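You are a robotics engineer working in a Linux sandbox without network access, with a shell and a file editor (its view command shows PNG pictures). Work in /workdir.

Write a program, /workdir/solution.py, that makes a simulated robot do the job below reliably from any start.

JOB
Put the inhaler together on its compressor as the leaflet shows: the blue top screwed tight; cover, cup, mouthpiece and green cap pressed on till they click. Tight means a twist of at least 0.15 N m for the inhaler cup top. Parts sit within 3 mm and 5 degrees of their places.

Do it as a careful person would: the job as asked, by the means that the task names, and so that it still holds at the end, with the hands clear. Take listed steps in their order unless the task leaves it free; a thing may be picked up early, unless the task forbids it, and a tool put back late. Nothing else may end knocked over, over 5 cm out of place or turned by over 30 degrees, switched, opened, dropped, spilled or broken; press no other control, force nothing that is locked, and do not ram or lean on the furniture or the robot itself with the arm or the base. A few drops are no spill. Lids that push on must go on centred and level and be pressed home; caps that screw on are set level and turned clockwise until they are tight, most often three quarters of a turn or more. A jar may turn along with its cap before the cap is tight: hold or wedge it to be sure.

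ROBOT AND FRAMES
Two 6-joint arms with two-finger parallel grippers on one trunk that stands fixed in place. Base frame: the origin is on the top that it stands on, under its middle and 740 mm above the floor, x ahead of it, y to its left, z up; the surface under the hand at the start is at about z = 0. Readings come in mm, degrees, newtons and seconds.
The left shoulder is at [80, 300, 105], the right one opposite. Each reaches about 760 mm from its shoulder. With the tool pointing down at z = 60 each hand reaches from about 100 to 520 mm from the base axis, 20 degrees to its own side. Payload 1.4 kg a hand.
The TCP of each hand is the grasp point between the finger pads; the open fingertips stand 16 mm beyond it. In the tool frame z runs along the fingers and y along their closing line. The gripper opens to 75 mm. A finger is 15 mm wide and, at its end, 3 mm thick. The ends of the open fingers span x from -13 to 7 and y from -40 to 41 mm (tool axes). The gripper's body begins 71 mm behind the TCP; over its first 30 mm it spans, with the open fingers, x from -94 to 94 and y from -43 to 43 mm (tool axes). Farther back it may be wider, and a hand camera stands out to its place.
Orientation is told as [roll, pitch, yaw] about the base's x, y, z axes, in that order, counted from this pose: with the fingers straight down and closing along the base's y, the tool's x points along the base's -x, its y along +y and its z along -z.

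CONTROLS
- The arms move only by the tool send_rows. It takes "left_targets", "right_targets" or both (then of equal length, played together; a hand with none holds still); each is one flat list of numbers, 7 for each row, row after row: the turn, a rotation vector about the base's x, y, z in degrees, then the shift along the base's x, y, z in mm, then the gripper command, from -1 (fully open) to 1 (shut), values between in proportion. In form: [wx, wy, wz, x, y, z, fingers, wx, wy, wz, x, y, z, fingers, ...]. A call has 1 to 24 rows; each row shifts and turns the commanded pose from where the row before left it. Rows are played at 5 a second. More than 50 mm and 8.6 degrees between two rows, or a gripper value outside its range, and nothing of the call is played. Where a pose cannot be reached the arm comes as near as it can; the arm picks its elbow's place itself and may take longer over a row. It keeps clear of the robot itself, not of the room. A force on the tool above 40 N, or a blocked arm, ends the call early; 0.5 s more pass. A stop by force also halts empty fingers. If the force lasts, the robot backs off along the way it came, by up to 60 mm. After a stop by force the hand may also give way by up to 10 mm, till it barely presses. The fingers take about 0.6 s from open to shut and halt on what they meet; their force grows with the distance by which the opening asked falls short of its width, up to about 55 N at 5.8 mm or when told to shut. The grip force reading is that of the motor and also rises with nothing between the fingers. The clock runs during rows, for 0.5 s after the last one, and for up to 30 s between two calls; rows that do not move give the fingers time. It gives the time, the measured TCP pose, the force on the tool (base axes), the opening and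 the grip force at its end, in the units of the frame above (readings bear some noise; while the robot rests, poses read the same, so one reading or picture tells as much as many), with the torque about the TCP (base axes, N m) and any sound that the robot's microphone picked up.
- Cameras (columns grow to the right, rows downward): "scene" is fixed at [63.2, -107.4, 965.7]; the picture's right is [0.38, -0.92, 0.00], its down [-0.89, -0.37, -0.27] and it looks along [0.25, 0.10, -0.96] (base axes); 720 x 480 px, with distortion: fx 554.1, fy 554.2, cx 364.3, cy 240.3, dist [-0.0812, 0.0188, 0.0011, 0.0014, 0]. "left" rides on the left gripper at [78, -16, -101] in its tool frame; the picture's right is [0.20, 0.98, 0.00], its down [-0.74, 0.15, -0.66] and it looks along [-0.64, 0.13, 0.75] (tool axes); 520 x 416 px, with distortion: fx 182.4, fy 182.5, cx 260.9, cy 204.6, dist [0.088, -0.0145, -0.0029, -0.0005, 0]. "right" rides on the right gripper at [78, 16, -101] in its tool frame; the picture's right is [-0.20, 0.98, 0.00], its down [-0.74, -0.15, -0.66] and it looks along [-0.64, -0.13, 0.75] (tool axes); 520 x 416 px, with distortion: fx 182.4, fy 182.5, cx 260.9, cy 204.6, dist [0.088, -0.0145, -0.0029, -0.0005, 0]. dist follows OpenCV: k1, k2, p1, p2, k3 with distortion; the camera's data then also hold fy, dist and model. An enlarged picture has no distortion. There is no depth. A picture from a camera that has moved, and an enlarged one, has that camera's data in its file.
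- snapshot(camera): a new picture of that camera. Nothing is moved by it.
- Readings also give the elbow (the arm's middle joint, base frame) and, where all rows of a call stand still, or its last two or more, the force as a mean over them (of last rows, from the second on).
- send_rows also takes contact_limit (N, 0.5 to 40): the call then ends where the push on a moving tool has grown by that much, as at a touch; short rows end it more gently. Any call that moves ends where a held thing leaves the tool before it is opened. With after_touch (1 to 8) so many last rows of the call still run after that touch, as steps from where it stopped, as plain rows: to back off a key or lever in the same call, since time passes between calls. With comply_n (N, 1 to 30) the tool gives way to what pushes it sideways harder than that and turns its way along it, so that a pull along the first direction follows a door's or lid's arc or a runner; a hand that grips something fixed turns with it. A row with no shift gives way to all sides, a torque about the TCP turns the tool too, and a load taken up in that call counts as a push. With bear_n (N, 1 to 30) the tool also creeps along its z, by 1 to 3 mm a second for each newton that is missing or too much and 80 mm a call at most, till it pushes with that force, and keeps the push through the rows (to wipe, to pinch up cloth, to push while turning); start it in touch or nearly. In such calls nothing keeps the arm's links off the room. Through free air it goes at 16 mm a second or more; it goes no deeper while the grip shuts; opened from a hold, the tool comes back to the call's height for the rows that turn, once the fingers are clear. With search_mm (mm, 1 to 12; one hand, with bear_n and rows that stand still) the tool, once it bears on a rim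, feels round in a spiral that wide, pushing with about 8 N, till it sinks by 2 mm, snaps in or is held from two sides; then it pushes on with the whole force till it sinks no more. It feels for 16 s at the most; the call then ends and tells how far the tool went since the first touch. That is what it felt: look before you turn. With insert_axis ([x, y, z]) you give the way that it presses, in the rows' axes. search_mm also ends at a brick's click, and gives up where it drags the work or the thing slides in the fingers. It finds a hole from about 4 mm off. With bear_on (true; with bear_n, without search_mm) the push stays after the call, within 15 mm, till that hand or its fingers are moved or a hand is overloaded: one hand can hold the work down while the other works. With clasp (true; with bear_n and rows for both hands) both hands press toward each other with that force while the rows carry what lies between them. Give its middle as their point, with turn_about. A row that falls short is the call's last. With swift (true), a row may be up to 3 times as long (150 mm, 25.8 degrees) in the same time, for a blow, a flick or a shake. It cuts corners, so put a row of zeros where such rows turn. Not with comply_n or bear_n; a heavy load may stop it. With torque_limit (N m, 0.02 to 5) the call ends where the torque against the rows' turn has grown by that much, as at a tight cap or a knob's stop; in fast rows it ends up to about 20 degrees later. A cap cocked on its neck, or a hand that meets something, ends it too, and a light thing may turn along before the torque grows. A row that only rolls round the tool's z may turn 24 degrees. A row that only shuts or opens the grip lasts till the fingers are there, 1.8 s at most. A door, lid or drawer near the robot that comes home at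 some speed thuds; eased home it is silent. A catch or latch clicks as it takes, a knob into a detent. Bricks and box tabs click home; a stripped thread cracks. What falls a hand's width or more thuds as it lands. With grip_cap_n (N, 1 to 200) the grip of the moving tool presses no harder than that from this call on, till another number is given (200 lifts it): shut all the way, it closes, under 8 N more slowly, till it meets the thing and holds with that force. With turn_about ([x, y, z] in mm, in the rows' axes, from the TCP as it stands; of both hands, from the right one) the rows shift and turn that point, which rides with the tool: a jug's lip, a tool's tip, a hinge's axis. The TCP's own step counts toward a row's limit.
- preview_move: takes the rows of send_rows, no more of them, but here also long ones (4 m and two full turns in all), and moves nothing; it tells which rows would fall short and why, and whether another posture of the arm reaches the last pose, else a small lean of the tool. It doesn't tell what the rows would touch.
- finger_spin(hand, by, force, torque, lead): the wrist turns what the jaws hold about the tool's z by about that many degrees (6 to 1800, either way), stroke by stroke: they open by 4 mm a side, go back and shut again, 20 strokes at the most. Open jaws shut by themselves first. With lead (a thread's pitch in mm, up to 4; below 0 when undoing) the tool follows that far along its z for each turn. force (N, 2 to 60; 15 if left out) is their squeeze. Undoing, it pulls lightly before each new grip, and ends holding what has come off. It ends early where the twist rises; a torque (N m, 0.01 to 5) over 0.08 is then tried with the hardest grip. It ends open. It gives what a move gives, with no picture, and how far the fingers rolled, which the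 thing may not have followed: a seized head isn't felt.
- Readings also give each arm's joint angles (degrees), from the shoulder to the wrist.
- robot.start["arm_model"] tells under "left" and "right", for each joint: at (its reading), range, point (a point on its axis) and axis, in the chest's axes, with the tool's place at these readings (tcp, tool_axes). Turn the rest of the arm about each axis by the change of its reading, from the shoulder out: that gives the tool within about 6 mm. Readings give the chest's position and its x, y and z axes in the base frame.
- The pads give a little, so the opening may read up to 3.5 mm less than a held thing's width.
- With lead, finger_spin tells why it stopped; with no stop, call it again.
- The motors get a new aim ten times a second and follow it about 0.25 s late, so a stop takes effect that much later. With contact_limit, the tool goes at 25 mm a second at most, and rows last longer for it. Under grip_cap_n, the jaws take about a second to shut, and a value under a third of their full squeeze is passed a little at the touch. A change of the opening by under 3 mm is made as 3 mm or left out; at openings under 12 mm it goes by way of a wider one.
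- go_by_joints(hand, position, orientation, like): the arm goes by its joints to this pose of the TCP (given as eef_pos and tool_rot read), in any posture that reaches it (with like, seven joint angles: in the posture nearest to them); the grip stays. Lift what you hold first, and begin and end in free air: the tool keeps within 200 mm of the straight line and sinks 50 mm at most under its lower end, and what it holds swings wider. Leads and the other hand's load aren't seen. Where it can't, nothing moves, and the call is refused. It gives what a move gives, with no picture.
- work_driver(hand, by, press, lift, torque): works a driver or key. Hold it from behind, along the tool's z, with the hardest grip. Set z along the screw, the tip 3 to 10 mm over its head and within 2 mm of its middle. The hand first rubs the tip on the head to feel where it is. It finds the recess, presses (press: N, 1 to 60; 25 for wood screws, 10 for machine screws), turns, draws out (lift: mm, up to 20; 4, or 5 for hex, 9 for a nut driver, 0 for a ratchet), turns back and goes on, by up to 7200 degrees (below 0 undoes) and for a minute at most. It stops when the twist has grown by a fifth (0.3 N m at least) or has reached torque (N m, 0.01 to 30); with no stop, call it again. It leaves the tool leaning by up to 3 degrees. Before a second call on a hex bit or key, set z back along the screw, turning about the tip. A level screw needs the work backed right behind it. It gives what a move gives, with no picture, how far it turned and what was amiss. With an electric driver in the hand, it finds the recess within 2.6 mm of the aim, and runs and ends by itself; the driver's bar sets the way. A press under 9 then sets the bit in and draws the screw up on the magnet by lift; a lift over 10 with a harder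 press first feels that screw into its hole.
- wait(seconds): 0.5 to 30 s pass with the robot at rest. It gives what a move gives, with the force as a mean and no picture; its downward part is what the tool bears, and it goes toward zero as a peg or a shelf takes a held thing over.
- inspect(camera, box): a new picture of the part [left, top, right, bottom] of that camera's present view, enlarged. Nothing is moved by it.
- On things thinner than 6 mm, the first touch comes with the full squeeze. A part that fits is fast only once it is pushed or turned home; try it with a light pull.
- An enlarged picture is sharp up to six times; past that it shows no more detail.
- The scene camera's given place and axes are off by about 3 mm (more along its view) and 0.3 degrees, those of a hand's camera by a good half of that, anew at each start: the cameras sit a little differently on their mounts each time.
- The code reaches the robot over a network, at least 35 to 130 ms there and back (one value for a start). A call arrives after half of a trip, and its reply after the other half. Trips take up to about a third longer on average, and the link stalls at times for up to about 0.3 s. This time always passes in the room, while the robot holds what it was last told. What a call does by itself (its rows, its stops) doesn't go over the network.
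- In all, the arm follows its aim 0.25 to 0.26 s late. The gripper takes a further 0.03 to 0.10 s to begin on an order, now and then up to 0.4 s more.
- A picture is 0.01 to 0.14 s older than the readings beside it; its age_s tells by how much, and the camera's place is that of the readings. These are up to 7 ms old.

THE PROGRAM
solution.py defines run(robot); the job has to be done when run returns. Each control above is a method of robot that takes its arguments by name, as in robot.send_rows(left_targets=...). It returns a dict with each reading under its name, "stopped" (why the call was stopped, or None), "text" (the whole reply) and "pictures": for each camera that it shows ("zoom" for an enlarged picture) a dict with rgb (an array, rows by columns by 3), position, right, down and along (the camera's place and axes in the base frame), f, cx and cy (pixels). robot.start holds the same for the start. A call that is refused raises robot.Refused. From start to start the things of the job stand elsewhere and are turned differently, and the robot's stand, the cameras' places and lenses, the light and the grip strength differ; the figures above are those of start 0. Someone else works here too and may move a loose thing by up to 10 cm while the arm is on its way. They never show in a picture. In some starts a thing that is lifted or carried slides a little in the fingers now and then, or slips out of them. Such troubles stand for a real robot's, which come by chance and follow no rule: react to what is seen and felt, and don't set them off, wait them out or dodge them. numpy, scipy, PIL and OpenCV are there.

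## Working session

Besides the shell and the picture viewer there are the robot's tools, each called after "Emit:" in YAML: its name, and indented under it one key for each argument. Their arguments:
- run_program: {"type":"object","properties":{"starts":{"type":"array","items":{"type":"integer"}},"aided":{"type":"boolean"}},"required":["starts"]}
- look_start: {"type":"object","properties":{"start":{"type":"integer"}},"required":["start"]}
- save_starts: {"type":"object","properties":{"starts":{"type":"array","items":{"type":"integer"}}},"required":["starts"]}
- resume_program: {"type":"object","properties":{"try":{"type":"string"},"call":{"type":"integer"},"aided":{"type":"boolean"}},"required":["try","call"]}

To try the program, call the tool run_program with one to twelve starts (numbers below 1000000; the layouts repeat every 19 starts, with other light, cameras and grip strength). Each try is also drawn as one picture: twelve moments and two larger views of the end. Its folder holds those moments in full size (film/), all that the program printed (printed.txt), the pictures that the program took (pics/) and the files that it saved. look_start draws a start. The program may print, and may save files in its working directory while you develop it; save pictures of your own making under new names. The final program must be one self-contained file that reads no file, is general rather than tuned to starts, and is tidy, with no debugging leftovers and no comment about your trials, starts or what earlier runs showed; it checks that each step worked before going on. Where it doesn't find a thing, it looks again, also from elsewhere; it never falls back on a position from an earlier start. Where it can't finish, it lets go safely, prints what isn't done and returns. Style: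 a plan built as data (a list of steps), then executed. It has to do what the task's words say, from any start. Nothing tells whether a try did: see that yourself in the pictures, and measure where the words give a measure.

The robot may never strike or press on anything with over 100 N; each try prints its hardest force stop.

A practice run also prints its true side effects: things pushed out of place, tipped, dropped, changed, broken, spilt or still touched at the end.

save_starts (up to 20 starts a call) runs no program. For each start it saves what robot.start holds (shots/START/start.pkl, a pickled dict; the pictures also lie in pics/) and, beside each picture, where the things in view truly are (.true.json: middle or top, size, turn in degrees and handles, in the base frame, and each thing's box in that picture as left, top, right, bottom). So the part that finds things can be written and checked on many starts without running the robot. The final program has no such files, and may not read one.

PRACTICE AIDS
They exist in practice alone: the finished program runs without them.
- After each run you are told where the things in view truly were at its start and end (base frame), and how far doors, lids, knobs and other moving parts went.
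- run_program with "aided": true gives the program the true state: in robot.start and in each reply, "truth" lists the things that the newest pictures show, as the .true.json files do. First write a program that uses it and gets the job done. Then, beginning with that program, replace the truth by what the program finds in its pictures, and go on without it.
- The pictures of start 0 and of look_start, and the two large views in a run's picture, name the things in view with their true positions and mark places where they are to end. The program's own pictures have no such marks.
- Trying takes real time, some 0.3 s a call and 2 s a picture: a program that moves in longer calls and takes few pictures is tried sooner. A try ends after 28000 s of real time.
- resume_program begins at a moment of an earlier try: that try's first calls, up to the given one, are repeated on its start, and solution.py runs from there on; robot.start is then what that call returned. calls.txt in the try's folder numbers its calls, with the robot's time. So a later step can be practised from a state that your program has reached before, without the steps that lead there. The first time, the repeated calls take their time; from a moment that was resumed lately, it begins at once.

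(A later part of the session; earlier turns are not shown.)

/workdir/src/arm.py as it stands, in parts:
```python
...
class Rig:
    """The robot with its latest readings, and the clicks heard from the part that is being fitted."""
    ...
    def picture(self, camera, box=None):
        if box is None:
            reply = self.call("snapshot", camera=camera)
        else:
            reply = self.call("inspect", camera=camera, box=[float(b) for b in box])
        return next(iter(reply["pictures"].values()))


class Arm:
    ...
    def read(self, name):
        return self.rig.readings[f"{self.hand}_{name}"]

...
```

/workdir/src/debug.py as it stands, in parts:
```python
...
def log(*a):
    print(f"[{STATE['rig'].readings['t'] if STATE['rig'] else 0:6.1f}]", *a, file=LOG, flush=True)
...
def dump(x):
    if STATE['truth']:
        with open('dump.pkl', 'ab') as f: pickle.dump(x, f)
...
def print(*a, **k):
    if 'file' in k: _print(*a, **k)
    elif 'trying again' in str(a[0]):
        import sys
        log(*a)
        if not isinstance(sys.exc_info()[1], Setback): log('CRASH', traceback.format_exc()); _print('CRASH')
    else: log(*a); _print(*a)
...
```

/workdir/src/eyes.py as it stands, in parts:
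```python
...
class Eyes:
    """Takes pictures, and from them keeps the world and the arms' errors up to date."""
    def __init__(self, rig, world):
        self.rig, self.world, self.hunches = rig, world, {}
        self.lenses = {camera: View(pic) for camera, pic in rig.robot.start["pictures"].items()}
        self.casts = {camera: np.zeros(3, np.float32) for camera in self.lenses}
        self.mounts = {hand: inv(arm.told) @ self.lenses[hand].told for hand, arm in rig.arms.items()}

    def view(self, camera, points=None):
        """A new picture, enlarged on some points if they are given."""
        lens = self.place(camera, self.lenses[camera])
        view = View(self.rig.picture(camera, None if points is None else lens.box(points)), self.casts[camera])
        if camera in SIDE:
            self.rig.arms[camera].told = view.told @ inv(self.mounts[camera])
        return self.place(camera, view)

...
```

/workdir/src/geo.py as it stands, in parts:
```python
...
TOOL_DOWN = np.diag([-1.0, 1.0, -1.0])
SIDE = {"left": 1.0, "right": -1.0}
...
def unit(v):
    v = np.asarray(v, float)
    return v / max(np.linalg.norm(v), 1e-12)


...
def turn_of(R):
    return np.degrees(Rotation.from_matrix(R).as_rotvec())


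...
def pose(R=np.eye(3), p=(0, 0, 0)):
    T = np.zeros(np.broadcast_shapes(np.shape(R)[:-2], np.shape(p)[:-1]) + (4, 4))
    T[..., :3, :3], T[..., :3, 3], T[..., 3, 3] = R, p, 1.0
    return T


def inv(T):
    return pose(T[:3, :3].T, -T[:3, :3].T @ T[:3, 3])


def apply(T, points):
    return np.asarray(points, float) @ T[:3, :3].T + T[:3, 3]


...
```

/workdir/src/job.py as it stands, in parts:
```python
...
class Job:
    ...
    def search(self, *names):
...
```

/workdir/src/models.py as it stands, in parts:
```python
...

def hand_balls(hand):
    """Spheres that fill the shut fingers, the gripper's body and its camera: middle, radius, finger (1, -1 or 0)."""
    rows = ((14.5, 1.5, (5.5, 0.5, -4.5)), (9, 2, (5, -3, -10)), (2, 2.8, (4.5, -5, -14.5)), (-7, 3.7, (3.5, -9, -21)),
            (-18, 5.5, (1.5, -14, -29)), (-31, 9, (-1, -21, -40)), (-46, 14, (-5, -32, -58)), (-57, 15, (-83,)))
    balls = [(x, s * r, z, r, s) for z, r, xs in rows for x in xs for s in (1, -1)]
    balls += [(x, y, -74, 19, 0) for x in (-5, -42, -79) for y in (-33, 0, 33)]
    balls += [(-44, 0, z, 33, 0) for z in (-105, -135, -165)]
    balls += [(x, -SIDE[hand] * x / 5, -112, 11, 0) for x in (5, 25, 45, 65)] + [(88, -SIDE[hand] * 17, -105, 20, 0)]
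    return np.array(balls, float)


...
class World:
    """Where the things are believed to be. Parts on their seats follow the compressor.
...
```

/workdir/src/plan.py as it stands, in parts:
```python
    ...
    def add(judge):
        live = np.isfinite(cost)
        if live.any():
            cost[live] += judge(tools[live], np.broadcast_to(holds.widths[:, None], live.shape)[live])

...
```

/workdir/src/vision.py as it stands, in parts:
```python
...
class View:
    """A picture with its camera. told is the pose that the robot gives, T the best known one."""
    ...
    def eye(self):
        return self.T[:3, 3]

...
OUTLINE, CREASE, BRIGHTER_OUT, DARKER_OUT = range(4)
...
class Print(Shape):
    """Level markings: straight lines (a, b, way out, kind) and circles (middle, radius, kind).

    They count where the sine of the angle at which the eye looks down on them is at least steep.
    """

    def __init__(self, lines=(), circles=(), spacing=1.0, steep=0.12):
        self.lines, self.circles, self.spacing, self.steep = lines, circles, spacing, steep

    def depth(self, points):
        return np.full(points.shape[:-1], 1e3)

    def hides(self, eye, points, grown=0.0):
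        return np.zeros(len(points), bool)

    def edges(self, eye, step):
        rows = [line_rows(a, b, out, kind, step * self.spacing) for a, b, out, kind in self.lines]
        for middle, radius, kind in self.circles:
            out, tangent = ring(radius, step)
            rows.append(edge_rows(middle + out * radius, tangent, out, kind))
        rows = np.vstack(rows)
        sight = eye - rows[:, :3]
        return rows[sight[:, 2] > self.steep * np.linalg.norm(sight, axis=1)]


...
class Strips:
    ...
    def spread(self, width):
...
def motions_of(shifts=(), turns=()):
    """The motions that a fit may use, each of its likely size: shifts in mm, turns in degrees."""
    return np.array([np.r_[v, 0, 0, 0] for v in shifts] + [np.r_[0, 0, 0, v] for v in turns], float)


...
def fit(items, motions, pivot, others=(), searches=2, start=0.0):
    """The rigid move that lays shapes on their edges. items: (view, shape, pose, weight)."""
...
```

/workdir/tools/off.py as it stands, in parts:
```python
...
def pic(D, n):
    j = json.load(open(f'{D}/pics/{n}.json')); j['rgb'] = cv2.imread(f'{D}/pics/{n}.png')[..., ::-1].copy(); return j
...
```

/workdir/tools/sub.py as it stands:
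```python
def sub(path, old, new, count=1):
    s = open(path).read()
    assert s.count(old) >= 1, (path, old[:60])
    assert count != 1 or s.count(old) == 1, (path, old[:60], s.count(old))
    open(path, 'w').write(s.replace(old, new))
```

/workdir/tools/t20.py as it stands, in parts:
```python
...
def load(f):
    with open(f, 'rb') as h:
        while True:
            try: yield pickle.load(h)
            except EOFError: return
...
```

```bash
cd /workdir && cat > tools/t38.py <<'EOF'
exec(open('/workdir/tools/off.py').read())
import time
EDGES=(((-10.4, 38.1, 10), (-44, 39.6, -26), -1), ((8.3, 39.6, 8), (8.1, 43.4, -11), 1), ((8.5, 44.9, -18), (7.9, 57.5, -46), 1))
FE=Print([(np.multiply(a,(1,s,1)),np.multiply(b,(1,s,1)),(0,s*o,0),BRIGHTER_OUT) for a,b,o in EDGES for s in (1,-1)],spacing=0.4,steep=-1)
def calib(p,mount):
    v=View(p); v.T=mount
    r=fit([(v,FE,np.eye(4),1.0)],motions_of(np.eye(3)*1.7,np.eye(3)*0.15),mount[:3,3])
    return r
rows=[]
seen=set()
for D in sorted(glob.glob('/workdir/runs/0[23]*_start*'))[::-1]:
    if not os.path.exists(D+'/dump.pkl') or not os.path.exists(D+'/pics/000_left.png'): continue
    n=D.split('start')[1]
    if n in seen: continue
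    f=open(D+'/dump.pkl','rb'); L=[]
    try:
        while True: L.append(pickle.load(f))
    except Exception: pass
    L=[o for o in L if isinstance(o,dict) and 'grip' in o]
    if not L: continue
    seen.add(n)
    for hand in SIDE:
        O=[o for o in L if o['hand']==hand and o['name'] in('filter','cone','top','cap','cover')]
        if not O: continue
        ys=[]
        for o in O:
            G=o['grip']; a=G[:3,2]; p=G[:3,3]; c=p-a*np.dot(p,a); ys.append(c[1])
        t=time.time(); r=calib(pic(D,'000_'+hand),O[0]['mount']); m=apply(r.move,np.zeros(3))
        rows.append((m[1],np.median(ys),*m))
        print(n,hand[0],f'sup {r.support:.2f} n {r.count:.0f}',m,'held y',np.round(ys,1),f'{time.time()-t:.1f}s') if len(rows)<25 else 0
rows=np.array(rows); print(len(rows),'corr',np.corrcoef(rows[:,0],rows[:,1])[0,1],'diff mean/sd',np.mean(rows[:,1]-rows[:,0]),np.std(rows[:,1]-rows[:,0]),'sd held',rows[:,1].std(),'m',rows[:,2:].mean(0),rows[:,2:].std(0))
EOF
python tools/t38.py
```

```text
Traceback (most recent call last):
  File "/workdir/tools/t38.py", line 31, in <module>
    rows=np.array(rows); print(len(rows),'corr',np.corrcoef(rows[:,0],rows[:,1])[0,1],'diff mean/sd',np.mean(rows[:,1]-rows[:,0]),np.std(rows[:,1]-rows[:,0]),'sd held',rows[:,1].std(),'m',rows[:,2:].mean(0),rows[:,2:].std(0))
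                                                            ~~~~^^^^^
IndexError: too many indices for array: array is 1-dimensional, but 2 were indexed
```

```bash
cd /workdir && ls runs/034_start103 | grep -v "^ov" ; ls runs/*/dump.pkl | wc -l; ls -la runs/034_*/dump.pkl; grep -n "dump(" src/debug.py | cut -c1-260; du -sh runs; df -h . | tail -1
```

```text
calls.txt
film
film.png
log.txt
pics
printed.txt
solution.py
trace.txt
world.pkl
8
106:def dump(x):
108:        with open('dump.pkl', 'ab') as f: pickle.dump(x, f)
146:    if name == 'filter': pickle.dump(self.world.places, open('world.pkl', 'wb'))
10G	runs
/dev/vda        252G   12G   70G  15% /ls: cannot access 'runs/034_*/dump.pkl': No such file or directory
```

```bash
cd /workdir && python - <<'EOF'
s=open('tools/t38.py').read()
a=s.index('rows=[]')
s=s[:a]+'''
base=pickle.load(open('/workdir/shots/12/start.pkl','rb'))
def told_of(st,hand):
    return pose(Rotation.from_euler("xyz", st[f"{hand}_tool_rot"], degrees=True).as_matrix() @ TOOL_DOWN, st[f"{hand}_eef_pos"])
rows=[];seen=set()
for D in sorted(glob.glob('/workdir/runs/0[123]*_start*'))[::-1]:
    n=D.split('start')[1]
    if n in seen or not os.path.exists(D+'/log.txt') or not os.path.exists(f'/workdir/shots/{n}/start.pkl'): continue
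    st=pickle.load(open(f'/workdir/shots/{n}/start.pkl','rb'))
    holds={'left':[],'right':[]}; cur=None
    for line in open(D+'/log.txt'):
        m=re.search(r'\\] (plan|turn) (\\w+) (left|right)',line)
        if m: cur=[] if m.group(1)=='plan' and m.group(2) in('filter','cone','top','cap','cover') else None; (holds[m.group(3)].append(cur) if cur is not None else 0)
        m=re.search(r'  grip \\w+ sup \\S+ n \\d+ \\[([^\\]]*)\\]',line)
        if m and cur is not None: cur.append(np.array(m.group(1).split(),float))
    if not any(holds.values()): continue
    seen.add(n)
    for hand in SIDE:
        ys=np.array([np.sum(h,0) for h in holds[hand] if len(h)>=2])
        if len(ys)<2: continue
        t=time.time(); r=calib(st['pictures'][hand],inv(told_of(st,hand))@View(st['pictures'][hand]).told); m=apply(r.move,np.zeros(3))
        rows.append((*m,*np.median(ys,0)))
        print(n,hand[0],f'sup {r.support:.2f} n {r.count:.0f}',m,'held',np.median(ys,0),len(ys),f'{time.time()-t:.1f}s')
rows=np.array(rows)
for k in range(3): print(len(rows),'corr %.2f'%np.corrcoef(rows[:,k],rows[:,k+3])[0,1],'diff mean/sd %.2f %.2f'%(np.mean(rows[:,k+3]-rows[:,k]),np.std(rows[:,k+3]-rows[:,k])),'sd held %.2f'%rows[:,k+3].std(),'m %.2f %.2f'%(rows[:,k].mean(),rows[:,k].std()))
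'''
open('tools/t38.py','w').write(s)
EOF
python tools/t38.py
```

```text
67 l sup 0.90 n 124 [-2.43  1.19  1.87] held [0.  1.1 0.7] 5 0.0s
76 l sup 0.88 n 124 [-2.01  0.77  1.85] held [-0.4  0.8  0.1] 5 0.0s
64 l sup 0.85 n 124 [-3.48  1.99  1.28] held [-0.3  1.6  0.3] 5 0.0s
64 r sup 0.88 n 124 [-0.82 -1.19 -0.66] held [ 0.75 -0.6   0.5 ] 2 0.0s
75 l sup 0.89 n 124 [ 0.3 -0.1  0.9] held [-0.5   0.05  1.35] 2 0.0s
75 r sup 0.88 n 124 [-1.27 -1.17  0.58] held [ 0.4 -1.1  0.5] 3 0.0s
73 r sup 0.92 n 124 [1.99 1.42 0.45] held [0.5 1.4 1. ] 4 0.0s
66 l sup 0.90 n 124 [-2.24  0.87 -0.25] held [-0.3  0.6  0.4] 5 0.0s
65 l sup 0.92 n 124 [-3.87 -1.01  2.39] held [-1.8 -1.4  0.1] 3 0.0s
65 r sup 0.88 n 124 [-1.5   0.62  1.53] held [ 0.6  0.3 -0.9] 3 0.0s
62 l sup 0.90 n 124 [-1.12  0.96  0.93] held [-0.35  1.15  0.1 ] 6 0.0s
61 l sup 0.90 n 124 [-0.11  1.15  0.7 ] held [0.55 1.   0.7 ] 6 0.0s
59 l sup 0.88 n 124 [ 0.39 -1.06  2.38] held [ 0.8 -0.4  1.3] 5 0.0s
58 r sup 0.91 n 124 [0.3  0.89 1.54] held [ 0.5  0.9 -0.1] 5 0.0s
38 l sup 0.89 n 124 [-1.64  1.32  2.68] held [-0.4  1.   0.1] 5 0.0s
57 l sup 0.91 n 124 [-2.12 -1.33  0.72] held [-0.65 -1.1   0.35] 6 0.0s
53 l sup 0.89 n 124 [-1.7   3.91  0.26] held [-0.2   0.4  -0.05] 4 0.0s
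53 r sup 0.90 n 124 [-0.92  0.23 -0.84] held [-0.8   0.3   0.15] 4 0.0s
52 r sup 0.90 n 124 [-3.13  0.87  1.78] held [0.3 0.9 0.2] 5 0.0s
50 l sup 0.86 n 124 [-0.92  0.97  0.66] held [-0.2  0.8  0.4] 5 0.0s
49 l sup 0.92 n 124 [ 1.42 -0.38 -0.21] held [ 0.8 -0.6  0.8] 5 0.0s
41 l sup 0.86 n 124 [-0.97 -0.01 -0.04] held [-1.2 -0.4  0.7] 3 0.0s
41 r sup 0.91 n 124 [-1.03 -1.12  1.31] held [-0.2 -1.1 -0.2] 3 0.0s
48 l sup 0.90 n 124 [-0.99 -0.7  -0.73] held [-0.25 -0.6   0.6 ] 6 0.0s
47 l sup 0.87 n 124 [-2.28  0.81  1.23] held [ 0.3  0.5 -0.4] 6 0.0s
46 l sup 0.93 n 124 [-3.27 -2.14  0.28] held [-0.5 -1.7  0.4] 3 0.0s
46 r sup 0.89 n 124 [ 2.7   0.03 -0.34] held [0.9 0.3 0.3] 3 0.0s
43 l sup 0.87 n 124 [-1.61 -0.99  0.14] held [-0.55 -0.65  0.65] 6 0.0s
42 l sup 0.91 n 124 [ 0.98 -0.12  0.65] held [ 0.6 -0.6  0. ] 5 0.0s
40 l sup 0.83 n 124 [-0.67  0.2   0.63] held [0.2 0.6 0.6] 3 0.1s
40 r sup 0.87 n 124 [-1.92 -1.92  2.11] held [-0.1  -1.65  1.3 ] 2 0.0s
44 l sup 0.89 n 124 [-1.96 -0.81  4.1 ] held [ 0.35 -0.2   0.45] 4 0.0s
44 r sup 0.86 n 124 [ 2.91  0.08 -1.82] held [ 1.2   0.45 -0.4 ] 2 0.0s
39 r sup 0.89 n 124 [ 2.07 -0.25 -3.84] held [-0.8   0.    0.15] 4 0.0s
34 corr 0.53 diff mean/sd 0.89 1.47 sd held 0.64 m -0.91 1.70
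34 corr 0.84 diff mean/sd -0.06 0.67 sd held 0.89 m 0.12 1.21
34 corr 0.08 diff mean/sd -0.36 1.44 sd held 0.48 m 0.71 1.40
```

```bash
cd /workdir && cat >> tools/t38.py <<'EOF'
for nm,d in (('across',unit([0.8,0,0.6])),('along',unit([-0.6,0,0.8]))):
    a,b=rows[:,:3]@d,rows[:,3:]@d
    print(nm,'corr %.2f'%np.corrcoef(a,b)[0,1],'calib %.2f %.2f held %.2f %.2f diff sd %.2f'%(a.mean(),a.std(),b.mean(),b.std(),(a-b).std()))
R=[]
for d in sorted(glob.glob('/workdir/shots/*/start.pkl')):
    st=pickle.load(open(d,'rb'))
    for hand in SIDE:
        r=calib(st['pictures'][hand],inv(told_of(st,hand))@View(st['pictures'][hand]).told); m=apply(r.move,np.zeros(3))
        R.append((r.support,m@unit([0.8,0,0.6]),m[1],m@unit([-0.6,0,0.8]),*turn_of(r.move[:3,:3]),np.sqrt(unit([-0.6,0,0.8])@r.spread[:3,:3]@unit([-0.6,0,0.8]))))
R=np.array(R); print('mean',R.mean(0),'\nsd',R.std(0),'\nmin',R.min(0),'\nmax',R.max(0))
EOF
python tools/t38.py | tail -7
```

```text
34 corr 0.08 diff mean/sd -0.36 1.44 sd held 0.48 m 0.71 1.40
across corr 0.64 calib -0.30 1.16 held 0.20 0.58 diff sd 0.90
along corr 0.20 calib 1.12 1.87 held 0.30 0.56 diff sd 1.85
mean [ 0.88 -0.08  0.01  0.99 -0.    0.    0.    0.75] 
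sd [0.02 1.07 1.25 1.64 0.07 0.02 0.02 0.02] 
min [ 0.81 -3.03 -3.3  -4.32 -0.12 -0.05 -0.06  0.71] 
max [0.94 2.33 3.91 4.46 0.12 0.04 0.06 0.8 ]
```

```bash
cd /workdir && cp -r src src_bak_034 && cat > /tmp/e.py <<'EOF'
exec(open('/workdir/tools/sub.py').read())
sub('src/models.py','''def hand_balls(hand):''','''def finger_edges(width):
    """The straight stretches of the fingers' outlines, as the hand's camera sees them."""
    stretches = (((-11.0, 0.6, 10.8), (-44.6, 2.1, -25.2), -1), ((7.7, 2.1, 8.8), (7.5, 5.9, -10.2), 1),
                 ((7.9, 7.4, -17.2), (7.3, 20.0, -45.2), 1))
    return Print([(*[(x, s * (y + width / 2), z) for x, y, z in ends], (0, s * out, 0), BRIGHTER_OUT)
                  for *ends, out in stretches for s in (1, -1)], spacing=0.4, steep=-1.0)


def hand_balls(hand):''')
sub('src/vision.py','''"""Level markings: straight lines (a, b, way out, kind) and circles (middle, radius, kind).''','''"""Markings: straight lines (a, b, way out, kind) and level circles (middle, radius, kind).''')
sub('src/eyes.py','''        self.mounts = {hand: inv(arm.told) @ self.lenses[hand].told for hand, arm in rig.arms.items()}
''','''        self.told_mounts = {hand: inv(arm.told) @ self.lenses[hand].told for hand, arm in rig.arms.items()}
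        self.mounts = {hand: self.find_mount(arm) for hand, arm in rig.arms.items()}

    def find_mount(self, arm):
        """Where a hand's camera sits on the tool, set right by the fingers in its first picture."""
        view = self.lenses[arm.hand]
        view.T = self.told_mounts[arm.hand]
        items = [(view, finger_edges(arm.read("opening")), np.eye(4), 1.0)]
        result = fit(items, motions_of(np.eye(3) * 1.6, np.eye(3) * 0.15), view.eye)
        return inv(result.move) @ view.T if result.support > 0.6 else view.T
''')
sub('src/eyes.py','''view.told @ inv(self.mounts[camera])''','''view.told @ inv(self.told_mounts[camera])''')
EOF
python /tmp/e.py && cat > tools/t39.py <<'EOF'
exec(open('/workdir/tools/off.py').read())
R=[]
for d in sorted(glob.glob('/workdir/shots/*/start.pkl')):
    class Rb:
        class Refused(Exception): pass
        start=pickle.load(open(d,'rb'))
    e=Eyes(Rig(Rb()),World())
    for hand in SIDE:
        m=apply(e.told_mounts[hand]@inv(e.mounts[hand]),np.zeros(3)); R.append((m@unit([0.8,0,0.6]),m[1],m@unit([-0.6,0,0.8])))
R=np.array(R); print(R.mean(0),R.std(0),np.abs(R).max(0),(np.abs(R).sum(1)<1e-6).sum())
EOF
python tools/t39.py; grep -n "mounts" src/*.py | cut -c1-140; ./build.sh debug; cat tools/mockall.sh
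```

```text
[-0.    0.01  0.21] [1.06 1.26 1.6 ] [2.93 3.92 4.9 ] 0
src/debug.py:87:    return dict(tag=tag, hand=arm.hand, name=arm.held.name, grip=arm.held.grip, tool=arm.tool, mount=eyes.mounts[arm.hand], 
src/debug.py:102:        ahead = unit((seat[:3, 3] - apply(arm.tool, self.mounts[arm.hand][:3, 3])) * (1, 1, 0))
src/eyes.py:32:        self.told_mounts = {hand: inv(arm.told) @ self.lenses[hand].told for hand, arm in rig.arms.items()}
src/eyes.py:33:        self.mounts = {hand: self.find_mount(arm) for hand, arm in rig.arms.items()}
src/eyes.py:38:        view.T = self.told_mounts[arm.hand]
src/eyes.py:48:            self.rig.arms[camera].told = view.told @ inv(self.told_mounts[camera])
src/eyes.py:54:        view.T = arms[camera].tool @ self.mounts[camera] if camera in arms else self.lenses[camera].T
src/job.py:196:        ahead = unit((goal[:3, 3] - apply(arm.tool, self.eyes.mounts[arm.hand][:3, 3])) * (1, 1, 0))
2482 solution.py
#!/bin/bash
cd /workdir; export OMP_NUM_THREADS=1 OPENBLAS_NUM_THREADS=1
printf '%s\n' "$@" | xargs -P2 -I{} sh -c 'python tools/fake.py {} 2>&1 | tail -2 | tr "\n" " "; echo " setbacks $(grep -c SETBACK /tmp/fake$(echo {} | cut -d" " -f1)/log.txt) via $(grep -c " via " /tmp/fake$(echo {} | cut -d" " -f1)/log.txt)"'
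```

```bash
cd /workdir && tools/mockall.sh 0 2 7 "12 0.03 1"
```

```text
The inhaler is put together. layout 0: 381 s, 191 calls, real 42 s  setbacks 1 via 2
The inhaler is put together. layout 2: 377 s, 178 calls, real 42 s  setbacks 1 via 1
The inhaler is put together. layout 12: 561 s, 268 calls, real 45 s  setbacks 6 via 2
The inhaler is put together. layout 7: 477 s, 219 calls, real 49 s  setbacks 1 via 3
```

Emit:
run_program:
  starts: [53,103,81,90,91,92,93,94]
  aided: true

```text
start 53: the program ran to its end; ended at 1009 s after 588 calls; force stops 0; side effects: none; picture: runs/035_start53/film.png
truly, at the start (base frame, mm): inhaler compressor middle [339.0, 60.0, 49.0], turned -90.0 degrees; felt air filter middle [183.0, 216.0, 9.0], turned -84.0 degrees; mist jet cone middle [428.0, 108.0, 31.0], turned -74.0 degrees; air filter cover middle [404.0, 318.0, 21.0], turned -65.0 degrees; inhaler medicine cup middle [265.0, -142.0, 27.0], turned -9.0 degrees; inhaler cup top middle [477.0, -253.0, 21.0], turned -64.0 degrees; inhaler mouthpiece middle [366.0, -129.0, 20.0], turned 23.0 degrees; air valve cap middle [233.0, 316.0, 15.0], turned -73.0 degrees; blue work board middle [339.0, 60.0, 11.0], turned -90.0 degrees; inhaler leaflet middle [588.0, 40.0, 133.0], turned -90.0 degrees
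truly, at the end (base frame, mm): inhaler compressor middle [339.0, 60.0, 49.0], turned -90.0 degrees; mist jet cone middle [339.0, 20.0, 115.0], turned -75.0 degrees; air filter cover middle [339.0, 106.0, 89.0], turned -156.0 degrees; inhaler medicine cup middle [339.0, 20.0, 100.0], turned -132.0 degrees; inhaler cup top middle [339.0, 20.0, 136.0], turned -32.0 degrees; inhaler mouthpiece middle [321.0, 21.0, 164.0], turned -92.0 degrees; air valve cap middle [340.0, 20.0, 185.0], turned -133.0 degrees
truly, parts that move: left sliding door slides from 0 (shut) to 519 (open) mm: 519 at the start, 519 to 519 on the way, 519 at the end
The inhaler is put together.

start 103: the program ran to its end; ended at 1017 s after 577 calls; force stops 0; side effects: none; picture: runs/035_start103/film.png
truly, at the start (base frame, mm): inhaler compressor middle [396.0, 27.0, 49.0], turned -92.0 degrees; felt air filter middle [251.0, -98.0, 19.0], turned 95.0 degrees; mist jet cone middle [444.0, 187.0, 31.0], turned 91.0 degrees; air filter cover middle [212.0, 109.0, 21.0], turned 120.0 degrees; inhaler medicine cup middle [272.0, 14.0, 27.0], turned 176.0 degrees; inhaler cup top middle [440.0, -244.0, 29.0], turned -68.0 degrees; inhaler mouthpiece middle [315.0, -118.0, 20.0], turned -175.0 degrees; air valve cap middle [203.0, 220.0, 15.0], turned -114.0 degrees; blue work board middle [331.0, -7.0, 11.0], turned -86.0 degrees; inhaler leaflet middle [605.0, 30.0, 133.0], turned -91.0 degrees
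truly, at the end (base frame, mm): inhaler compressor middle [396.0, 27.0, 49.0], turned -92.0 degrees; mist jet cone middle [394.0, -13.0, 115.0], turned 135.0 degrees; air filter cover middle [398.0, 73.0, 89.0], turned -167.0 degrees; inhaler medicine cup middle [395.0, -13.0, 100.0], turned -156.0 degrees; inhaler cup top middle [395.0, -13.0, 136.0], turned -71.0 degrees; inhaler mouthpiece middle [376.0, -12.0, 164.0], turned -93.0 degrees; air valve cap middle [395.0, -13.0, 185.0], turned -177.0 degrees
truly, parts that move: left sliding door slides from 0 (shut) to 519 (open) mm: 519 at the start, 519 to 519 on the way, 519 at the end
The inhaler is put together.

start 81: the program ran to its end; ended at 1236 s after 685 calls; force stops 0; side effects: none; picture: runs/035_start81/film.png
truly, at the start (base frame, mm): inhaler compressor middle [369.0, 54.0, 49.0], turned -97.0 degrees; felt air filter middle [216.0, 23.0, 19.0], turned 167.0 degrees; mist jet cone middle [410.0, 205.0, 31.0], turned 147.0 degrees; air filter cover middle [336.0, 278.0, 19.0], turned -21.0 degrees; inhaler medicine cup middle [120.0, -135.0, 19.0], turned 8.0 degrees; inhaler cup top middle [365.0, -229.0, 29.0], turned -87.0 degrees; inhaler mouthpiece middle [454.0, -82.0, 20.0], turned -69.0 degrees; air valve cap middle [276.0, 342.0, 7.0], turned 61.0 degrees; blue work board middle [337.0, 5.0, 11.0], turned -87.0 degrees; inhaler leaflet middle [608.0, -37.0, 133.0], turned -91.0 degrees
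truly, at the end (base frame, mm): inhaler compressor middle [369.0, 55.0, 49.0], turned -97.0 degrees; mist jet cone middle [363.0, 15.0, 115.0], turned -72.0 degrees; air filter cover middle [375.0, 100.0, 89.0], turned -179.0 degrees; inhaler medicine cup middle [364.0, 15.0, 100.0], turned -142.0 degrees; inhaler cup top middle [364.0, 15.0, 136.0], turned -65.0 degrees; inhaler mouthpiece middle [345.0, 17.0, 163.0], turned -97.0 degrees; air valve cap middle [363.0, 15.0, 185.0], turned 111.0 degrees
truly, parts that move: left sliding door slides from 0 (shut) to 519 (open) mm: 519 at the start, 519 to 519 on the way, 519 at the end
The inhaler is put together.

start 90: the program ran to its end; ended at 1016 s after 582 calls; force stops 0; side effects: none; picture: runs/035_start90/film.png
truly, at the start (base frame, mm): inhaler compressor middle [368.0, 50.0, 49.0], turned -97.0 degrees; felt air filter middle [176.0, -127.0, 9.0], turned 91.0 degrees; mist jet cone middle [436.0, -68.0, 31.0], turned -176.0 degrees; air filter cover middle [223.0, 113.0, 21.0], turned 154.0 degrees; inhaler medicine cup middle [288.0, -231.0, 27.0], turned 64.0 degrees; inhaler cup top middle [453.0, -264.0, 29.0], turned 7.0 degrees; inhaler mouthpiece middle [354.0, -147.0, 20.0], turned -66.0 degrees; air valve cap middle [244.0, 215.0, 15.0], turned 124.0 degrees; blue work board middle [339.0, -28.0, 11.0], turned -91.0 degrees; inhaler leaflet middle [619.0, -37.0, 133.0], turned -91.0 degrees
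truly, at the end (base frame, mm): inhaler compressor middle [368.0, 50.0, 49.0], turned -97.0 degrees; air filter cover middle [373.0, 96.0, 89.0], turned -153.0 degrees; inhaler medicine cup middle [363.0, 10.0, 100.0], turned 162.0 degrees; inhaler cup top middle [363.0, 10.0, 136.0], turned 153.0 degrees; inhaler mouthpiece middle [344.0, 13.0, 164.0], turned -97.0 degrees; air valve cap middle [363.0, 10.0, 185.0], turned 87.0 degrees
truly, parts that move: left sliding door slides from 0 (shut) to 519 (open) mm: 519 at the start, 519 to 519 on the way, 519 at the end
The inhaler is put together.

start 91: the program ran to its end; ended at 996 s after 553 calls; force stops 0; side effects: none; picture: runs/035_start91/film.png
truly, at the start (base frame, mm): inhaler compressor middle [339.0, 60.0, 49.0], turned -90.0 degrees; felt air filter middle [183.0, 216.0, 9.0], turned -84.0 degrees; mist jet cone middle [428.0, 108.0, 31.0], turned -74.0 degrees; air filter cover middle [404.0, 318.0, 21.0], turned -65.0 degrees; inhaler medicine cup middle [265.0, -142.0, 27.0], turned -9.0 degrees; inhaler cup top middle [477.0, -253.0, 21.0], turned -64.0 degrees; inhaler mouthpiece middle [366.0, -129.0, 20.0], turned 23.0 degrees; air valve cap middle [233.0, 316.0, 15.0], turned -73.0 degrees; blue work board middle [339.0, 60.0, 11.0], turned -90.0 degrees; inhaler leaflet middle [588.0, 40.0, 133.0], turned -90.0 degrees
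truly, at the end (base frame, mm): inhaler compressor middle [339.0, 60.0, 49.0], turned -91.0 degrees; mist jet cone middle [338.0, 20.0, 115.0], turned 46.0 degrees; air filter cover middle [339.0, 106.0, 89.0], turned -96.0 degrees; inhaler medicine cup middle [338.0, 20.0, 100.0], turned -144.0 degrees; inhaler cup top middle [338.0, 20.0, 136.0], turned 2.0 degrees; inhaler mouthpiece middle [320.0, 20.0, 164.0], turned -91.0 degrees; air valve cap middle [338.0, 20.0, 185.0], turned -134.0 degrees
truly, parts that move: left sliding door slides from 0 (shut) to 519 (open) mm: 519 at the start, 519 to 519 on the way, 519 at the end
The inhaler is put together.

start 92: the program ran to its end; ended at 1077 s after 572 calls; force stops 0; side effects: none; picture: runs/035_start92/film.png
truly, at the start (base frame, mm): inhaler compressor middle [326.0, -112.0, 49.0], turned -92.0 degrees; felt air filter middle [238.0, -45.0, 19.0], turned 68.0 degrees; mist jet cone middle [414.0, 41.0, 31.0], turned 86.0 degrees; air filter cover middle [190.0, 112.0, 19.0], turned -84.0 degrees; inhaler medicine cup middle [242.0, -281.0, 27.0], turned 2.0 degrees; inhaler cup top middle [396.0, -401.0, 25.0], turned 101.0 degrees; inhaler mouthpiece middle [429.0, -38.0, 20.0], turned -69.0 degrees; air valve cap middle [170.0, 206.0, 7.0], turned -159.0 degrees; blue work board middle [326.0, -112.0, 11.0], turned -92.0 degrees; inhaler leaflet middle [605.0, -70.0, 133.0], turned -87.0 degrees
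truly, at the end (base frame, mm): inhaler compressor middle [326.0, -111.0, 49.0], turned -92.0 degrees; mist jet cone middle [325.0, -151.0, 115.0], turned 54.0 degrees; air filter cover middle [328.0, -65.0, 89.0], turned -160.0 degrees; inhaler medicine cup middle [325.0, -151.0, 100.0], turned -77.0 degrees; inhaler cup top middle [325.0, -151.0, 136.0], turned -101.0 degrees; inhaler mouthpiece middle [306.0, -151.0, 164.0], turned -92.0 degrees; air valve cap middle [324.0, -151.0, 185.0], turned -116.0 degrees
truly, parts that move: left sliding door slides from 0 (shut) to 519 (open) mm: 519 at the start, 519 to 519 on the way, 519 at the end
The inhaler is put together.

start 93: the program ran to its end; ended at 1182 s after 671 calls; force stops 0; side effects: none; picture: runs/035_start93/film.png
truly, at the start (base frame, mm): inhaler compressor middle [337.0, 4.0, 49.0], turned -92.0 degrees; felt air filter middle [250.0, 157.0, 19.0], turned -76.0 degrees; mist jet cone middle [465.0, -86.0, 31.0], turned 66.0 degrees; air filter cover middle [317.0, 132.0, 21.0], turned 61.0 degrees; inhaler medicine cup middle [249.0, -127.0, 27.0], turned 72.0 degrees; inhaler cup top middle [366.0, -256.0, 29.0], turned 167.0 degrees; inhaler mouthpiece middle [319.0, -164.0, 20.0], turned -153.0 degrees; air valve cap middle [229.0, 347.0, 7.0], turned -10.0 degrees; blue work board middle [337.0, 4.0, 11.0], turned -92.0 degrees; inhaler leaflet middle [612.0, -39.0, 133.0], turned -92.0 degrees
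truly, at the end (base frame, mm): inhaler compressor middle [334.0, 5.0, 49.0], turned -95.0 degrees; mist jet cone middle [331.0, -34.0, 115.0], turned 167.0 degrees; air filter cover middle [338.0, 51.0, 89.0], turned -63.0 degrees; inhaler medicine cup middle [331.0, -34.0, 100.0], turned 164.0 degrees; inhaler cup top middle [331.0, -34.0, 136.0], turned 178.0 degrees; inhaler mouthpiece middle [312.0, -33.0, 164.0], turned -93.0 degrees; air valve cap middle [331.0, -34.0, 185.0], turned 108.0 degrees
truly, parts that move: left sliding door slides from 0 (shut) to 519 (open) mm: 519 at the start, 519 to 519 on the way, 519 at the end
The inhaler is put together.

start 94: the program ran to its end; ended at 984 s after 571 calls; force stops 0; side effects: none; picture: runs/035_start94/film.png
truly, at the start (base frame, mm): inhaler compressor middle [366.0, 119.0, 49.0], turned 170.0 degrees; felt air filter middle [221.0, -3.0, 19.0], turned 57.0 degrees; mist jet cone middle [450.0, -122.0, 31.0], turned 92.0 degrees; air filter cover middle [205.0, 114.0, 21.0], turned -177.0 degrees; inhaler medicine cup middle [252.0, -210.0, 27.0], turned -42.0 degrees; inhaler cup top middle [329.0, -241.0, 26.0], turned -18.0 degrees; inhaler mouthpiece middle [337.0, -170.0, 20.0], turned 14.0 degrees; air valve cap middle [222.0, 280.0, 15.0], turned -96.0 degrees; blue work board middle [334.0, 37.0, 11.0], turned -90.0 degrees; inhaler leaflet middle [599.0, 14.0, 133.0], turned -90.0 degrees
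truly, at the end (base frame, mm): inhaler compressor middle [366.0, 120.0, 49.0], turned 170.0 degrees; air filter cover middle [412.0, 112.0, 89.0], turned -82.0 degrees; inhaler medicine cup middle [327.0, 127.0, 100.0], turned 174.0 degrees; inhaler cup top middle [327.0, 127.0, 136.0], turned 63.0 degrees; inhaler mouthpiece middle [330.0, 146.0, 164.0], turned 171.0 degrees; air valve cap middle [327.0, 127.0, 185.0], turned -120.0 degrees
truly, parts that move: left sliding door slides from 0 (shut) to 519 (open) mm: 519 at the start, 519 to 519 on the way, 519 at the end
The inhaler is put together.
```

```bash
cd /workdir && for d in runs/035_*; do echo "$d setbacks $(grep -c SETBACK $d/log.txt) via $(grep -c ' via ' $d/log.txt) multi $(grep -c MULTI $d/log.txt) FAIL $(grep -c FAIL $d/log.txt) twists $(grep '  twist' $d/log.txt | awk '{for(i=1;i<=NF;i++) if($i=="twist") printf "%s ", $(i+1)}')"; done
python - <<'EOF'
import re,glob,numpy as np,collections
for pat in ('028_*','034_*','035_*'):
    E=collections.defaultdict(list); S=collections.defaultdict(list)
    for d in glob.glob('/workdir/runs/'+pat):
        for l in open(d+'/log.txt'):
            m=re.search(r'seat (\w+) miss .*ERR (\S+) (\S+) (\S+)',l)
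            if m: E[m.group(1)].append([float(m.group(k)) for k in (2,3,4)])
            m=re.search(r'grip (\w+) sup \S+/([\d.]+) n',l)
            if m: S[m.group(1)].append(float(m.group(2)))
    print(pat,' | '.join(f"{k} {np.round(np.sqrt(np.median(np.square(v),0)),1)} s{np.mean(S[k]):.2f}/{np.percentile(S[k],5):.2f}" for k,v in E.items()))
EOF
grep -h "SETBACK" runs/035_*/log.txt | cut -c1-200
```

```text
runs/035_start103 setbacks 1 via 2 multi 5 FAIL 3 twists 0.02 0.05 0.07 0.05 0.02 0.12 0.04 0.06 0.20 0.27 
runs/035_start53 setbacks 0 via 2 multi 6 FAIL 0 twists 0.10 0.07 0.05 0.02 0.11 0.00 0.08 0.01 0.50 
runs/035_start81 setbacks 3 via 2 multi 5 FAIL 2 twists 0.10 0.07 0.08 0.07 -0.01 0.04 0.05 0.47 
runs/035_start90 setbacks 2 via 1 multi 4 FAIL 2 twists 0.06 0.08 0.02 0.05 0.03 0.08 0.05 0.09 0.19 0.31 
runs/035_start91 setbacks 0 via 1 multi 3 FAIL 0 twists 0.04 0.04 0.07 0.04 -0.00 0.04 0.02 0.04 0.56 
runs/035_start92 setbacks 2 via 3 multi 4 FAIL 0 twists 0.08 0.00 0.07 0.04 0.05 0.02 -0.00 0.20 0.26 
runs/035_start93 setbacks 2 via 3 multi 8 FAIL 2 twists 0.11 0.05 0.05 0.07 -0.03 0.10 0.03 0.04 0.49 
runs/035_start94 setbacks 1 via 0 multi 6 FAIL 0 twists 0.02 0.11 0.07 0.06 0.01 -0.03 0.02 0.02 0.02 0.41 
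[ 708.2] SETBACK the right arm stopped: stopped in row 4 (right hand): the torque grew by the amount asked
[ 252.2] SETBACK the right arm stopped: out of reach
[ 260.6] SETBACK the right arm stopped: out of reach
[ 276.9] SETBACK the right arm stopped: out of reach
[ 717.6] SETBACK the right arm stopped: stopped in row 4 (right hand): the torque grew by the amount asked
[ 741.9] SETBACK the right arm stopped: stopped in row 4 (right hand): the torque grew by the amount asked
[ 624.6] SETBACK the right arm stopped: stopped in row 11 (right hand): the torque grew by the amount asked
[ 716.6] SETBACK the right arm stopped: stopped in row 5 (right hand): the torque grew by the amount asked
[ 436.8] SETBACK the cone doesn't go onto its seat
[ 822.9] SETBACK the left arm stopped: stopped in row 15 (left hand): the torque grew by the amount asked
[ 670.7] SETBACK the right arm stopped: stopped in row 19 (right hand): the torque grew by the amount asked
numpy/_core/fromnumeric.py:3860: RuntimeWarning: Mean of empty slice.
  return _methods._mean(a, axis=axis, dtype=dtype,
numpy/_core/_methods.py:144: RuntimeWarning: invalid value encountered in scalar divide
  ret = ret.dtype.type(ret / rcount)
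Traceback (most recent call last):
  File "<stdin>", line 10, in <module>
  File "<stdin>", line 10, in <genexpr>
IndexError: index -1 is out of bounds for axis 0 with size 0
```

```bash
cd /workdir && for n in 103 90 92 53; do echo "== $n"; grep -n "stroke \|  twist\|torque grew" runs/035_start$n/log.txt | grep -v ">>" | tail -8 | cut -c1-230; done; echo; grep -B3 -A2 "out of reach" runs/035_start81/log.txt | cut -c1-250 | head -30; cat runs/035_start81/printed.txt
```

```text
== 103
201:[ 632.6]   twist 0.04 Mz after 0.05 op 57.4
202:[ 663.6] stroke 120.0/120 off [-0.6  0.9  1.3] F [-2.  -5.  -0.5] Mz 0.1 op 42.2 17.1
203:[ 666.2]   twist 0.06 Mz after 0.04 op 57.4
204:[ 684.8] stroke 37.5/120 off [0.1 1.4 2.3] F [3.8 1.9 2.2] Mz 0.29 op 42.2 17.1
205:[ 687.3]   twist 0.20 Mz after 0.08 op 57.4
214:[ 708.2] SETBACK the right arm stopped: stopped in row 4 (right hand): the torque grew by the amount asked
215:[ 711.0] stroke 7.5/120 off [-0.1  0.7 -1.1] F [4.7 0.3 1.9] Mz 0.31 op 42.2 18.0
216:[ 713.6]   twist 0.27 Mz after 0.04 op 57.1
== 90
221:[ 706.7] stroke 37.5/135 off [-0.5  0.3  2.5] F [3.9 2.  1.6] Mz 0.18 op 43.4 16.6
222:[ 709.3]   twist 0.09 Mz after 0.08 op 57.4
224:[ 717.6] SETBACK the right arm stopped: stopped in row 4 (right hand): the torque grew by the amount asked
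225:[ 720.5] stroke 7.5/135 off [-0.7  1.   1.3] F [4.5 0.6 2.1] Mz 0.24 op 43.4 17.1
226:[ 723.0]   twist 0.19 Mz after 0.04 op 57.4
235:[ 741.9] SETBACK the right arm stopped: stopped in row 4 (right hand): the torque grew by the amount asked
236:[ 744.6] stroke 7.5/135 off [-0.2 -0.4 -1.7] F [6.  1.9 2.1] Mz 0.32 op 42.3 16.2
237:[ 747.2]   twist 0.31 Mz after 0.02 op 57.4
== 92
198:[ 630.0]   twist 0.02 Mz after 0.05 op 57.2
199:[ 661.6] stroke 150.0/150 off [-1.3  1.3 -0.5] F [-1.9 -2.9 -0.8] Mz 0.05 op 42.9 16.7
200:[ 664.1]   twist -0.00 Mz after 0.05 op 58.1
201:[ 691.2] stroke 75.0/150 off [-0.   1.   0.4] F [3.7 0.4 1.9] Mz 0.28 op 43.1 16.3
202:[ 693.8]   twist 0.20 Mz after 0.09 op 58.1
211:[ 716.6] SETBACK the right arm stopped: stopped in row 5 (right hand): the torque grew by the amount asked
212:[ 719.4] stroke 7.5/150 off [-1.   0.9 -0.1] F [4.9 0.7 2.1] Mz 0.29 op 42.2 16.3
213:[ 722.0]   twist 0.26 Mz after 0.04 op 57.2
== 53
224:[ 661.5] stroke 120.0/120 off [-1.7  1.   1.1] F [-0.7 -5.9  0.4] Mz 0.03 op 43.5 16.3
225:[ 664.0]   twist 0.00 Mz after 0.04 op 57.3
226:[ 696.2] stroke 120.0/120 off [-1.9  0.9  1.5] F [-2.3 -4.6  0.4] Mz 0.1 op 43.3 16.7
227:[ 698.8]   twist 0.08 Mz after 0.03 op 57.1
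228:[ 730.6] stroke 120.0/120 off [-1.3  1.   0.1] F [-2.2 -4.6 -0.1] Mz 0.05 op 43.0 16.8
229:[ 733.1]   twist 0.01 Mz after 0.05 op 58.0
230:[ 760.2] stroke 75.0/120 off [-1.7  0.9  0. ] F [-0.5 -5.8 -0.3] Mz 0.55 op 43.3 21.6
231:[ 762.7]   twist 0.50 Mz after 0.06 op 57.1

[ 226.9]  recognise cup 0.04 [  81.7 -118.2   24. ] tilt 0 dir 51 0.6s ov060 cup true [162.0, -213.0, 19.0] yaw 43.0 tilt 90 z [-8.0, 46.0]
[ 239.4]  recognise cup 0.63 [ 162.2 -214.7   19.2] tilt 90 dir 133 0.6s ov061 cup true [162.0, -213.0, 19.0] yaw 43.0 tilt 90 z [-8.0, 46.0]
[ 239.4] plan cup right final w 37.8 alpha 60 h 32 q [ 85  -4 144  62 110 -43] [ 61  15 104  29 143  52] 0.9s
[ 252.2] SETBACK the right arm stopped: out of reach
[ 252.2] cup: the right arm stopped: out of reach; trying again
[ 257.2] plan cup right final w 37.8 alpha 60 h 32 q [ 85  -4 144  62 110 -43] [ 61  15 104  29 143  52] 1.1s
[ 260.6] SETBACK the right arm stopped: out of reach
[ 260.6] cup: the right arm stopped: out of reach; trying again
[ 265.6] plan cup right final w 37.8 alpha 60 h 32 q [ 85  -4 144  62 110 -43] [ 61  15 104  29 143  52] 8.8s
[ 276.9] SETBACK the right arm stopped: out of reach
[ 276.9] cup: the right arm stopped: out of reach; trying again
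[ 281.7] plan cup right via [ 277.  -117.    26.9] tilt 90 w 37.8 alpha 110 h 8 q [  0  -9 142  61  74  46] [ 23  15 115  59  70  67] 9.8s
[ 301.7]   wide r FAIL sup 0.98 n 23 [ 1.  -0.   0.1] [-0.  -0.1 -0.2] err [ 0.   0.1  0.1 -0.8  1.  -0.6  0.3  0.3 -0.5] ov062
The inhaler is put together.
```

```bash
cd /workdir && python - <<'EOF' 2>&1 | tail -12
import re,glob,numpy as np,collections
for pat in ('028_*','034_*','035_*'):
    E=collections.defaultdict(list); S=collections.defaultdict(list)
    for d in glob.glob('/workdir/runs/'+pat):
        for l in open(d+'/log.txt'):
            m=re.search(r'seat (\w+) miss .*ERR (\S+) (\S+) (\S+)',l)
            if m: E[m.group(1)].append([float(m.group(k)) for k in (2,3,4)])
            m=re.search(r'grip (\w+) sup \S*?([\d.]+) n',l)
            if m: S[m.group(1)].append(float(m.group(2)))
    print(pat,' | '.join(f"{k[:4]} {np.round(np.sqrt(np.mean(np.minimum(np.square(v),9),0)),1)} s{np.mean(S[k]):.2f}/{np.percentile(S[k],5):.2f}" for k,v in sorted(E.items())))
EOF
grep -h "MULTI" runs/035_*/log.txt | cut -c1-150 | head -8; sed -n '/doesn.t go onto/{x;p;x;p};h' runs/035_start93/log.txt | cut -c1-200; grep "seat cone" runs/035_start93/log.txt | cut -c1-160
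```

```text
028_* cap [0.9 1.  0.9] s0.62/0.49 | cone [1.  0.4 2.2] s0.64/0.55 | cove [0.5 0.4 0.6] s0.56/0.44 | cup [0.7 0.5 0.7] s0.44/0.36 | filt [0.5 0.4 1. ] s0.69/0.58 | mout [0.6 0.5 0.6] s0.54/0.43 | top [0.5 0.5 1.1] s0.44/0.38
034_* cap [1.1 0.6 0.4] s0.54/0.47 | cone [0.9 0.5 2.1] s0.60/0.51 | cove [0.5 0.5 0.8] s0.53/0.43 | cup [0.7 0.4 0.7] s0.44/0.37 | filt [1.1 0.9 1.5] s0.62/0.47 | mout [0.6 0.6 0.6] s0.56/0.46 | top [0.6 0.5 1.1] s0.46/0.41
035_* cap [0.9 0.4 0.5] s0.54/0.46 | cone [2.  0.5 2.2] s0.66/0.58 | cove [0.5 0.5 0.7] s0.55/0.46 | cup [0.7 0.5 0.5] s0.47/0.37 | filt [0.6 0.4 0.9] s0.69/0.54 | mout [0.8 0.6 0.6] s0.54/0.41 | top [0.7 0.6 1.2] s0.43/0.37
[ 948.6]   grip cap sup 0.42/0.42/MULTI0.43 n 103 [-0.8  0.4 -1. ] [ 0.2  0.6 -0.1] op 28.1 22.2 ov190
[ 956.2]   grip cap sup 0.46/0.46/MULTI0.46 n 103 [0.4 0.3 0.1] [ 0.1 -0.  -0.1] op 28.1 20.9 
[ 963.9]   grip cap sup 0.47/0.47/MULTI0.47 n 93 [ 0.1  0.  -0.1] [ 0. -0. -0.] op 28.1 21.8 
[ 977.8]   grip cap sup 0.46/0.46/MULTI0.46 n 92 [ 0.   0.1 -0. ] [-0.1 -0.   0.1] op 28.1 22.2 
[ 986.8]   grip cap sup 0.46/0.46/MULTI0.46 n 94 [ 0.   0.  -0.1] [ 0. -0. -0.] op 28.1 21.7 
[ 923.4]   grip cap sup 0.46/0.46/MULTI0.46 n 98 [-0.4 -0.8 -0.6] [-0.5  0.4  0.5] op 27.9 21.9 ov191
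[ 931.0]   grip cap sup 0.51/0.51/MULTI0.52 n 100 [ 0.7  0.3 -0.5] [ 0.1  0.1 -0.1] op 27.9 21.7 
[ 941.7]   grip cap sup 0.53/0.53/MULTI0.54 n 92 [ 0.1  0.  -0.2] [ 0.  0. -0.] op 27.9 21.5 
[ 435.1]   push stir [ 4.7 -5.6 27. ] F [-1.8  0.4 -0.9] op 10.9
[ 436.8] SETBACK the cone doesn't go onto its seat
[ 436.8] SETBACK the cone doesn't go onto its seat
[ 436.8] cone: the cone doesn't go onto its seat; trying again
[ 279.1] seat cone miss [ 2.1  0.4 42.9] tilt 0.6  ERR 2.0 0.9 -2.1 truetilt 3
[ 294.3] seat cone miss [-1.9  0.5 37.4] tilt 0.6  ERR 2.6 0.0 -1.6 truetilt 3
[ 298.3] seat cone miss [-0.6  0.5 37.6] tilt 0.4  ERR 2.7 0.2 -2.4 truetilt 3
[ 314.3] seat cone miss [-0.8  1.2 36.3] tilt 1.8  ERR 2.5 0.4 -1.7 truetilt 5
[ 328.1] seat cone miss [-2.   0.8 35.8] tilt 0.8  ERR 1.6 0.4 -1.2 truetilt 3
[ 341.7] seat cone miss [-1.2 -0.2 35.6] tilt 1.2  ERR 2.9 0.7 -2.4 truetilt 3
[ 348.9] seat cone miss [-1.2  0.4 34.7] tilt 1.9  ERR 3.2 -0.4 -2.4 truetilt 4
[ 361.1] seat cone miss [-0.4  0.4 35.5] tilt 0.4  ERR 3.7 -0.2 -2.5 truetilt 2
[ 377.9] seat cone miss [-2.8  3.2 37.4] tilt 5.2  ERR 3.0 0.1 -1.7 truetilt 9
[ 384.3] seat cone miss [-0.2  0.9 37.1] tilt 1.0  ERR 3.7 0.2 -1.9 truetilt 4
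[ 393.1] seat cone miss [-0.4  1.4 36.7] tilt 1.6  ERR 4.3 -0.3 -1.3 truetilt 4
[ 402.0] seat cone miss [-1.6  0.  35.2] tilt 0.2  ERR 3.1 -0.1 -1.8 truetilt 3
[ 414.1] seat cone miss [-0.7  0.8 34.8] tilt 0.5  ERR 3.8 0.6 -1.2 truetilt 3
[ 453.2] seat cone miss [-5.6 -1.4 41.9] tilt 5.6  ERR 3.4 0.0 -1.2 truetilt 9
[ 468.9] seat cone miss [ 0.4 -0.4 38.4] tilt 2.8  ERR 3.3 -0.1 -1.6 truetilt 5
[ 484.4] seat cone miss [ 1.5  0.9 36.2] tilt 1.4  ERR 2.9 0.5 -0.8 truetilt 3
[ 494.0] onseat cone 0.60 [-0.   0.1 -0.3] tilt 0.6 yaw -165.2 0s ov121 cone true [335.0, -36.0, 115.0] yaw 169.0 tilt 0 z [92.0, 138.0] 
```

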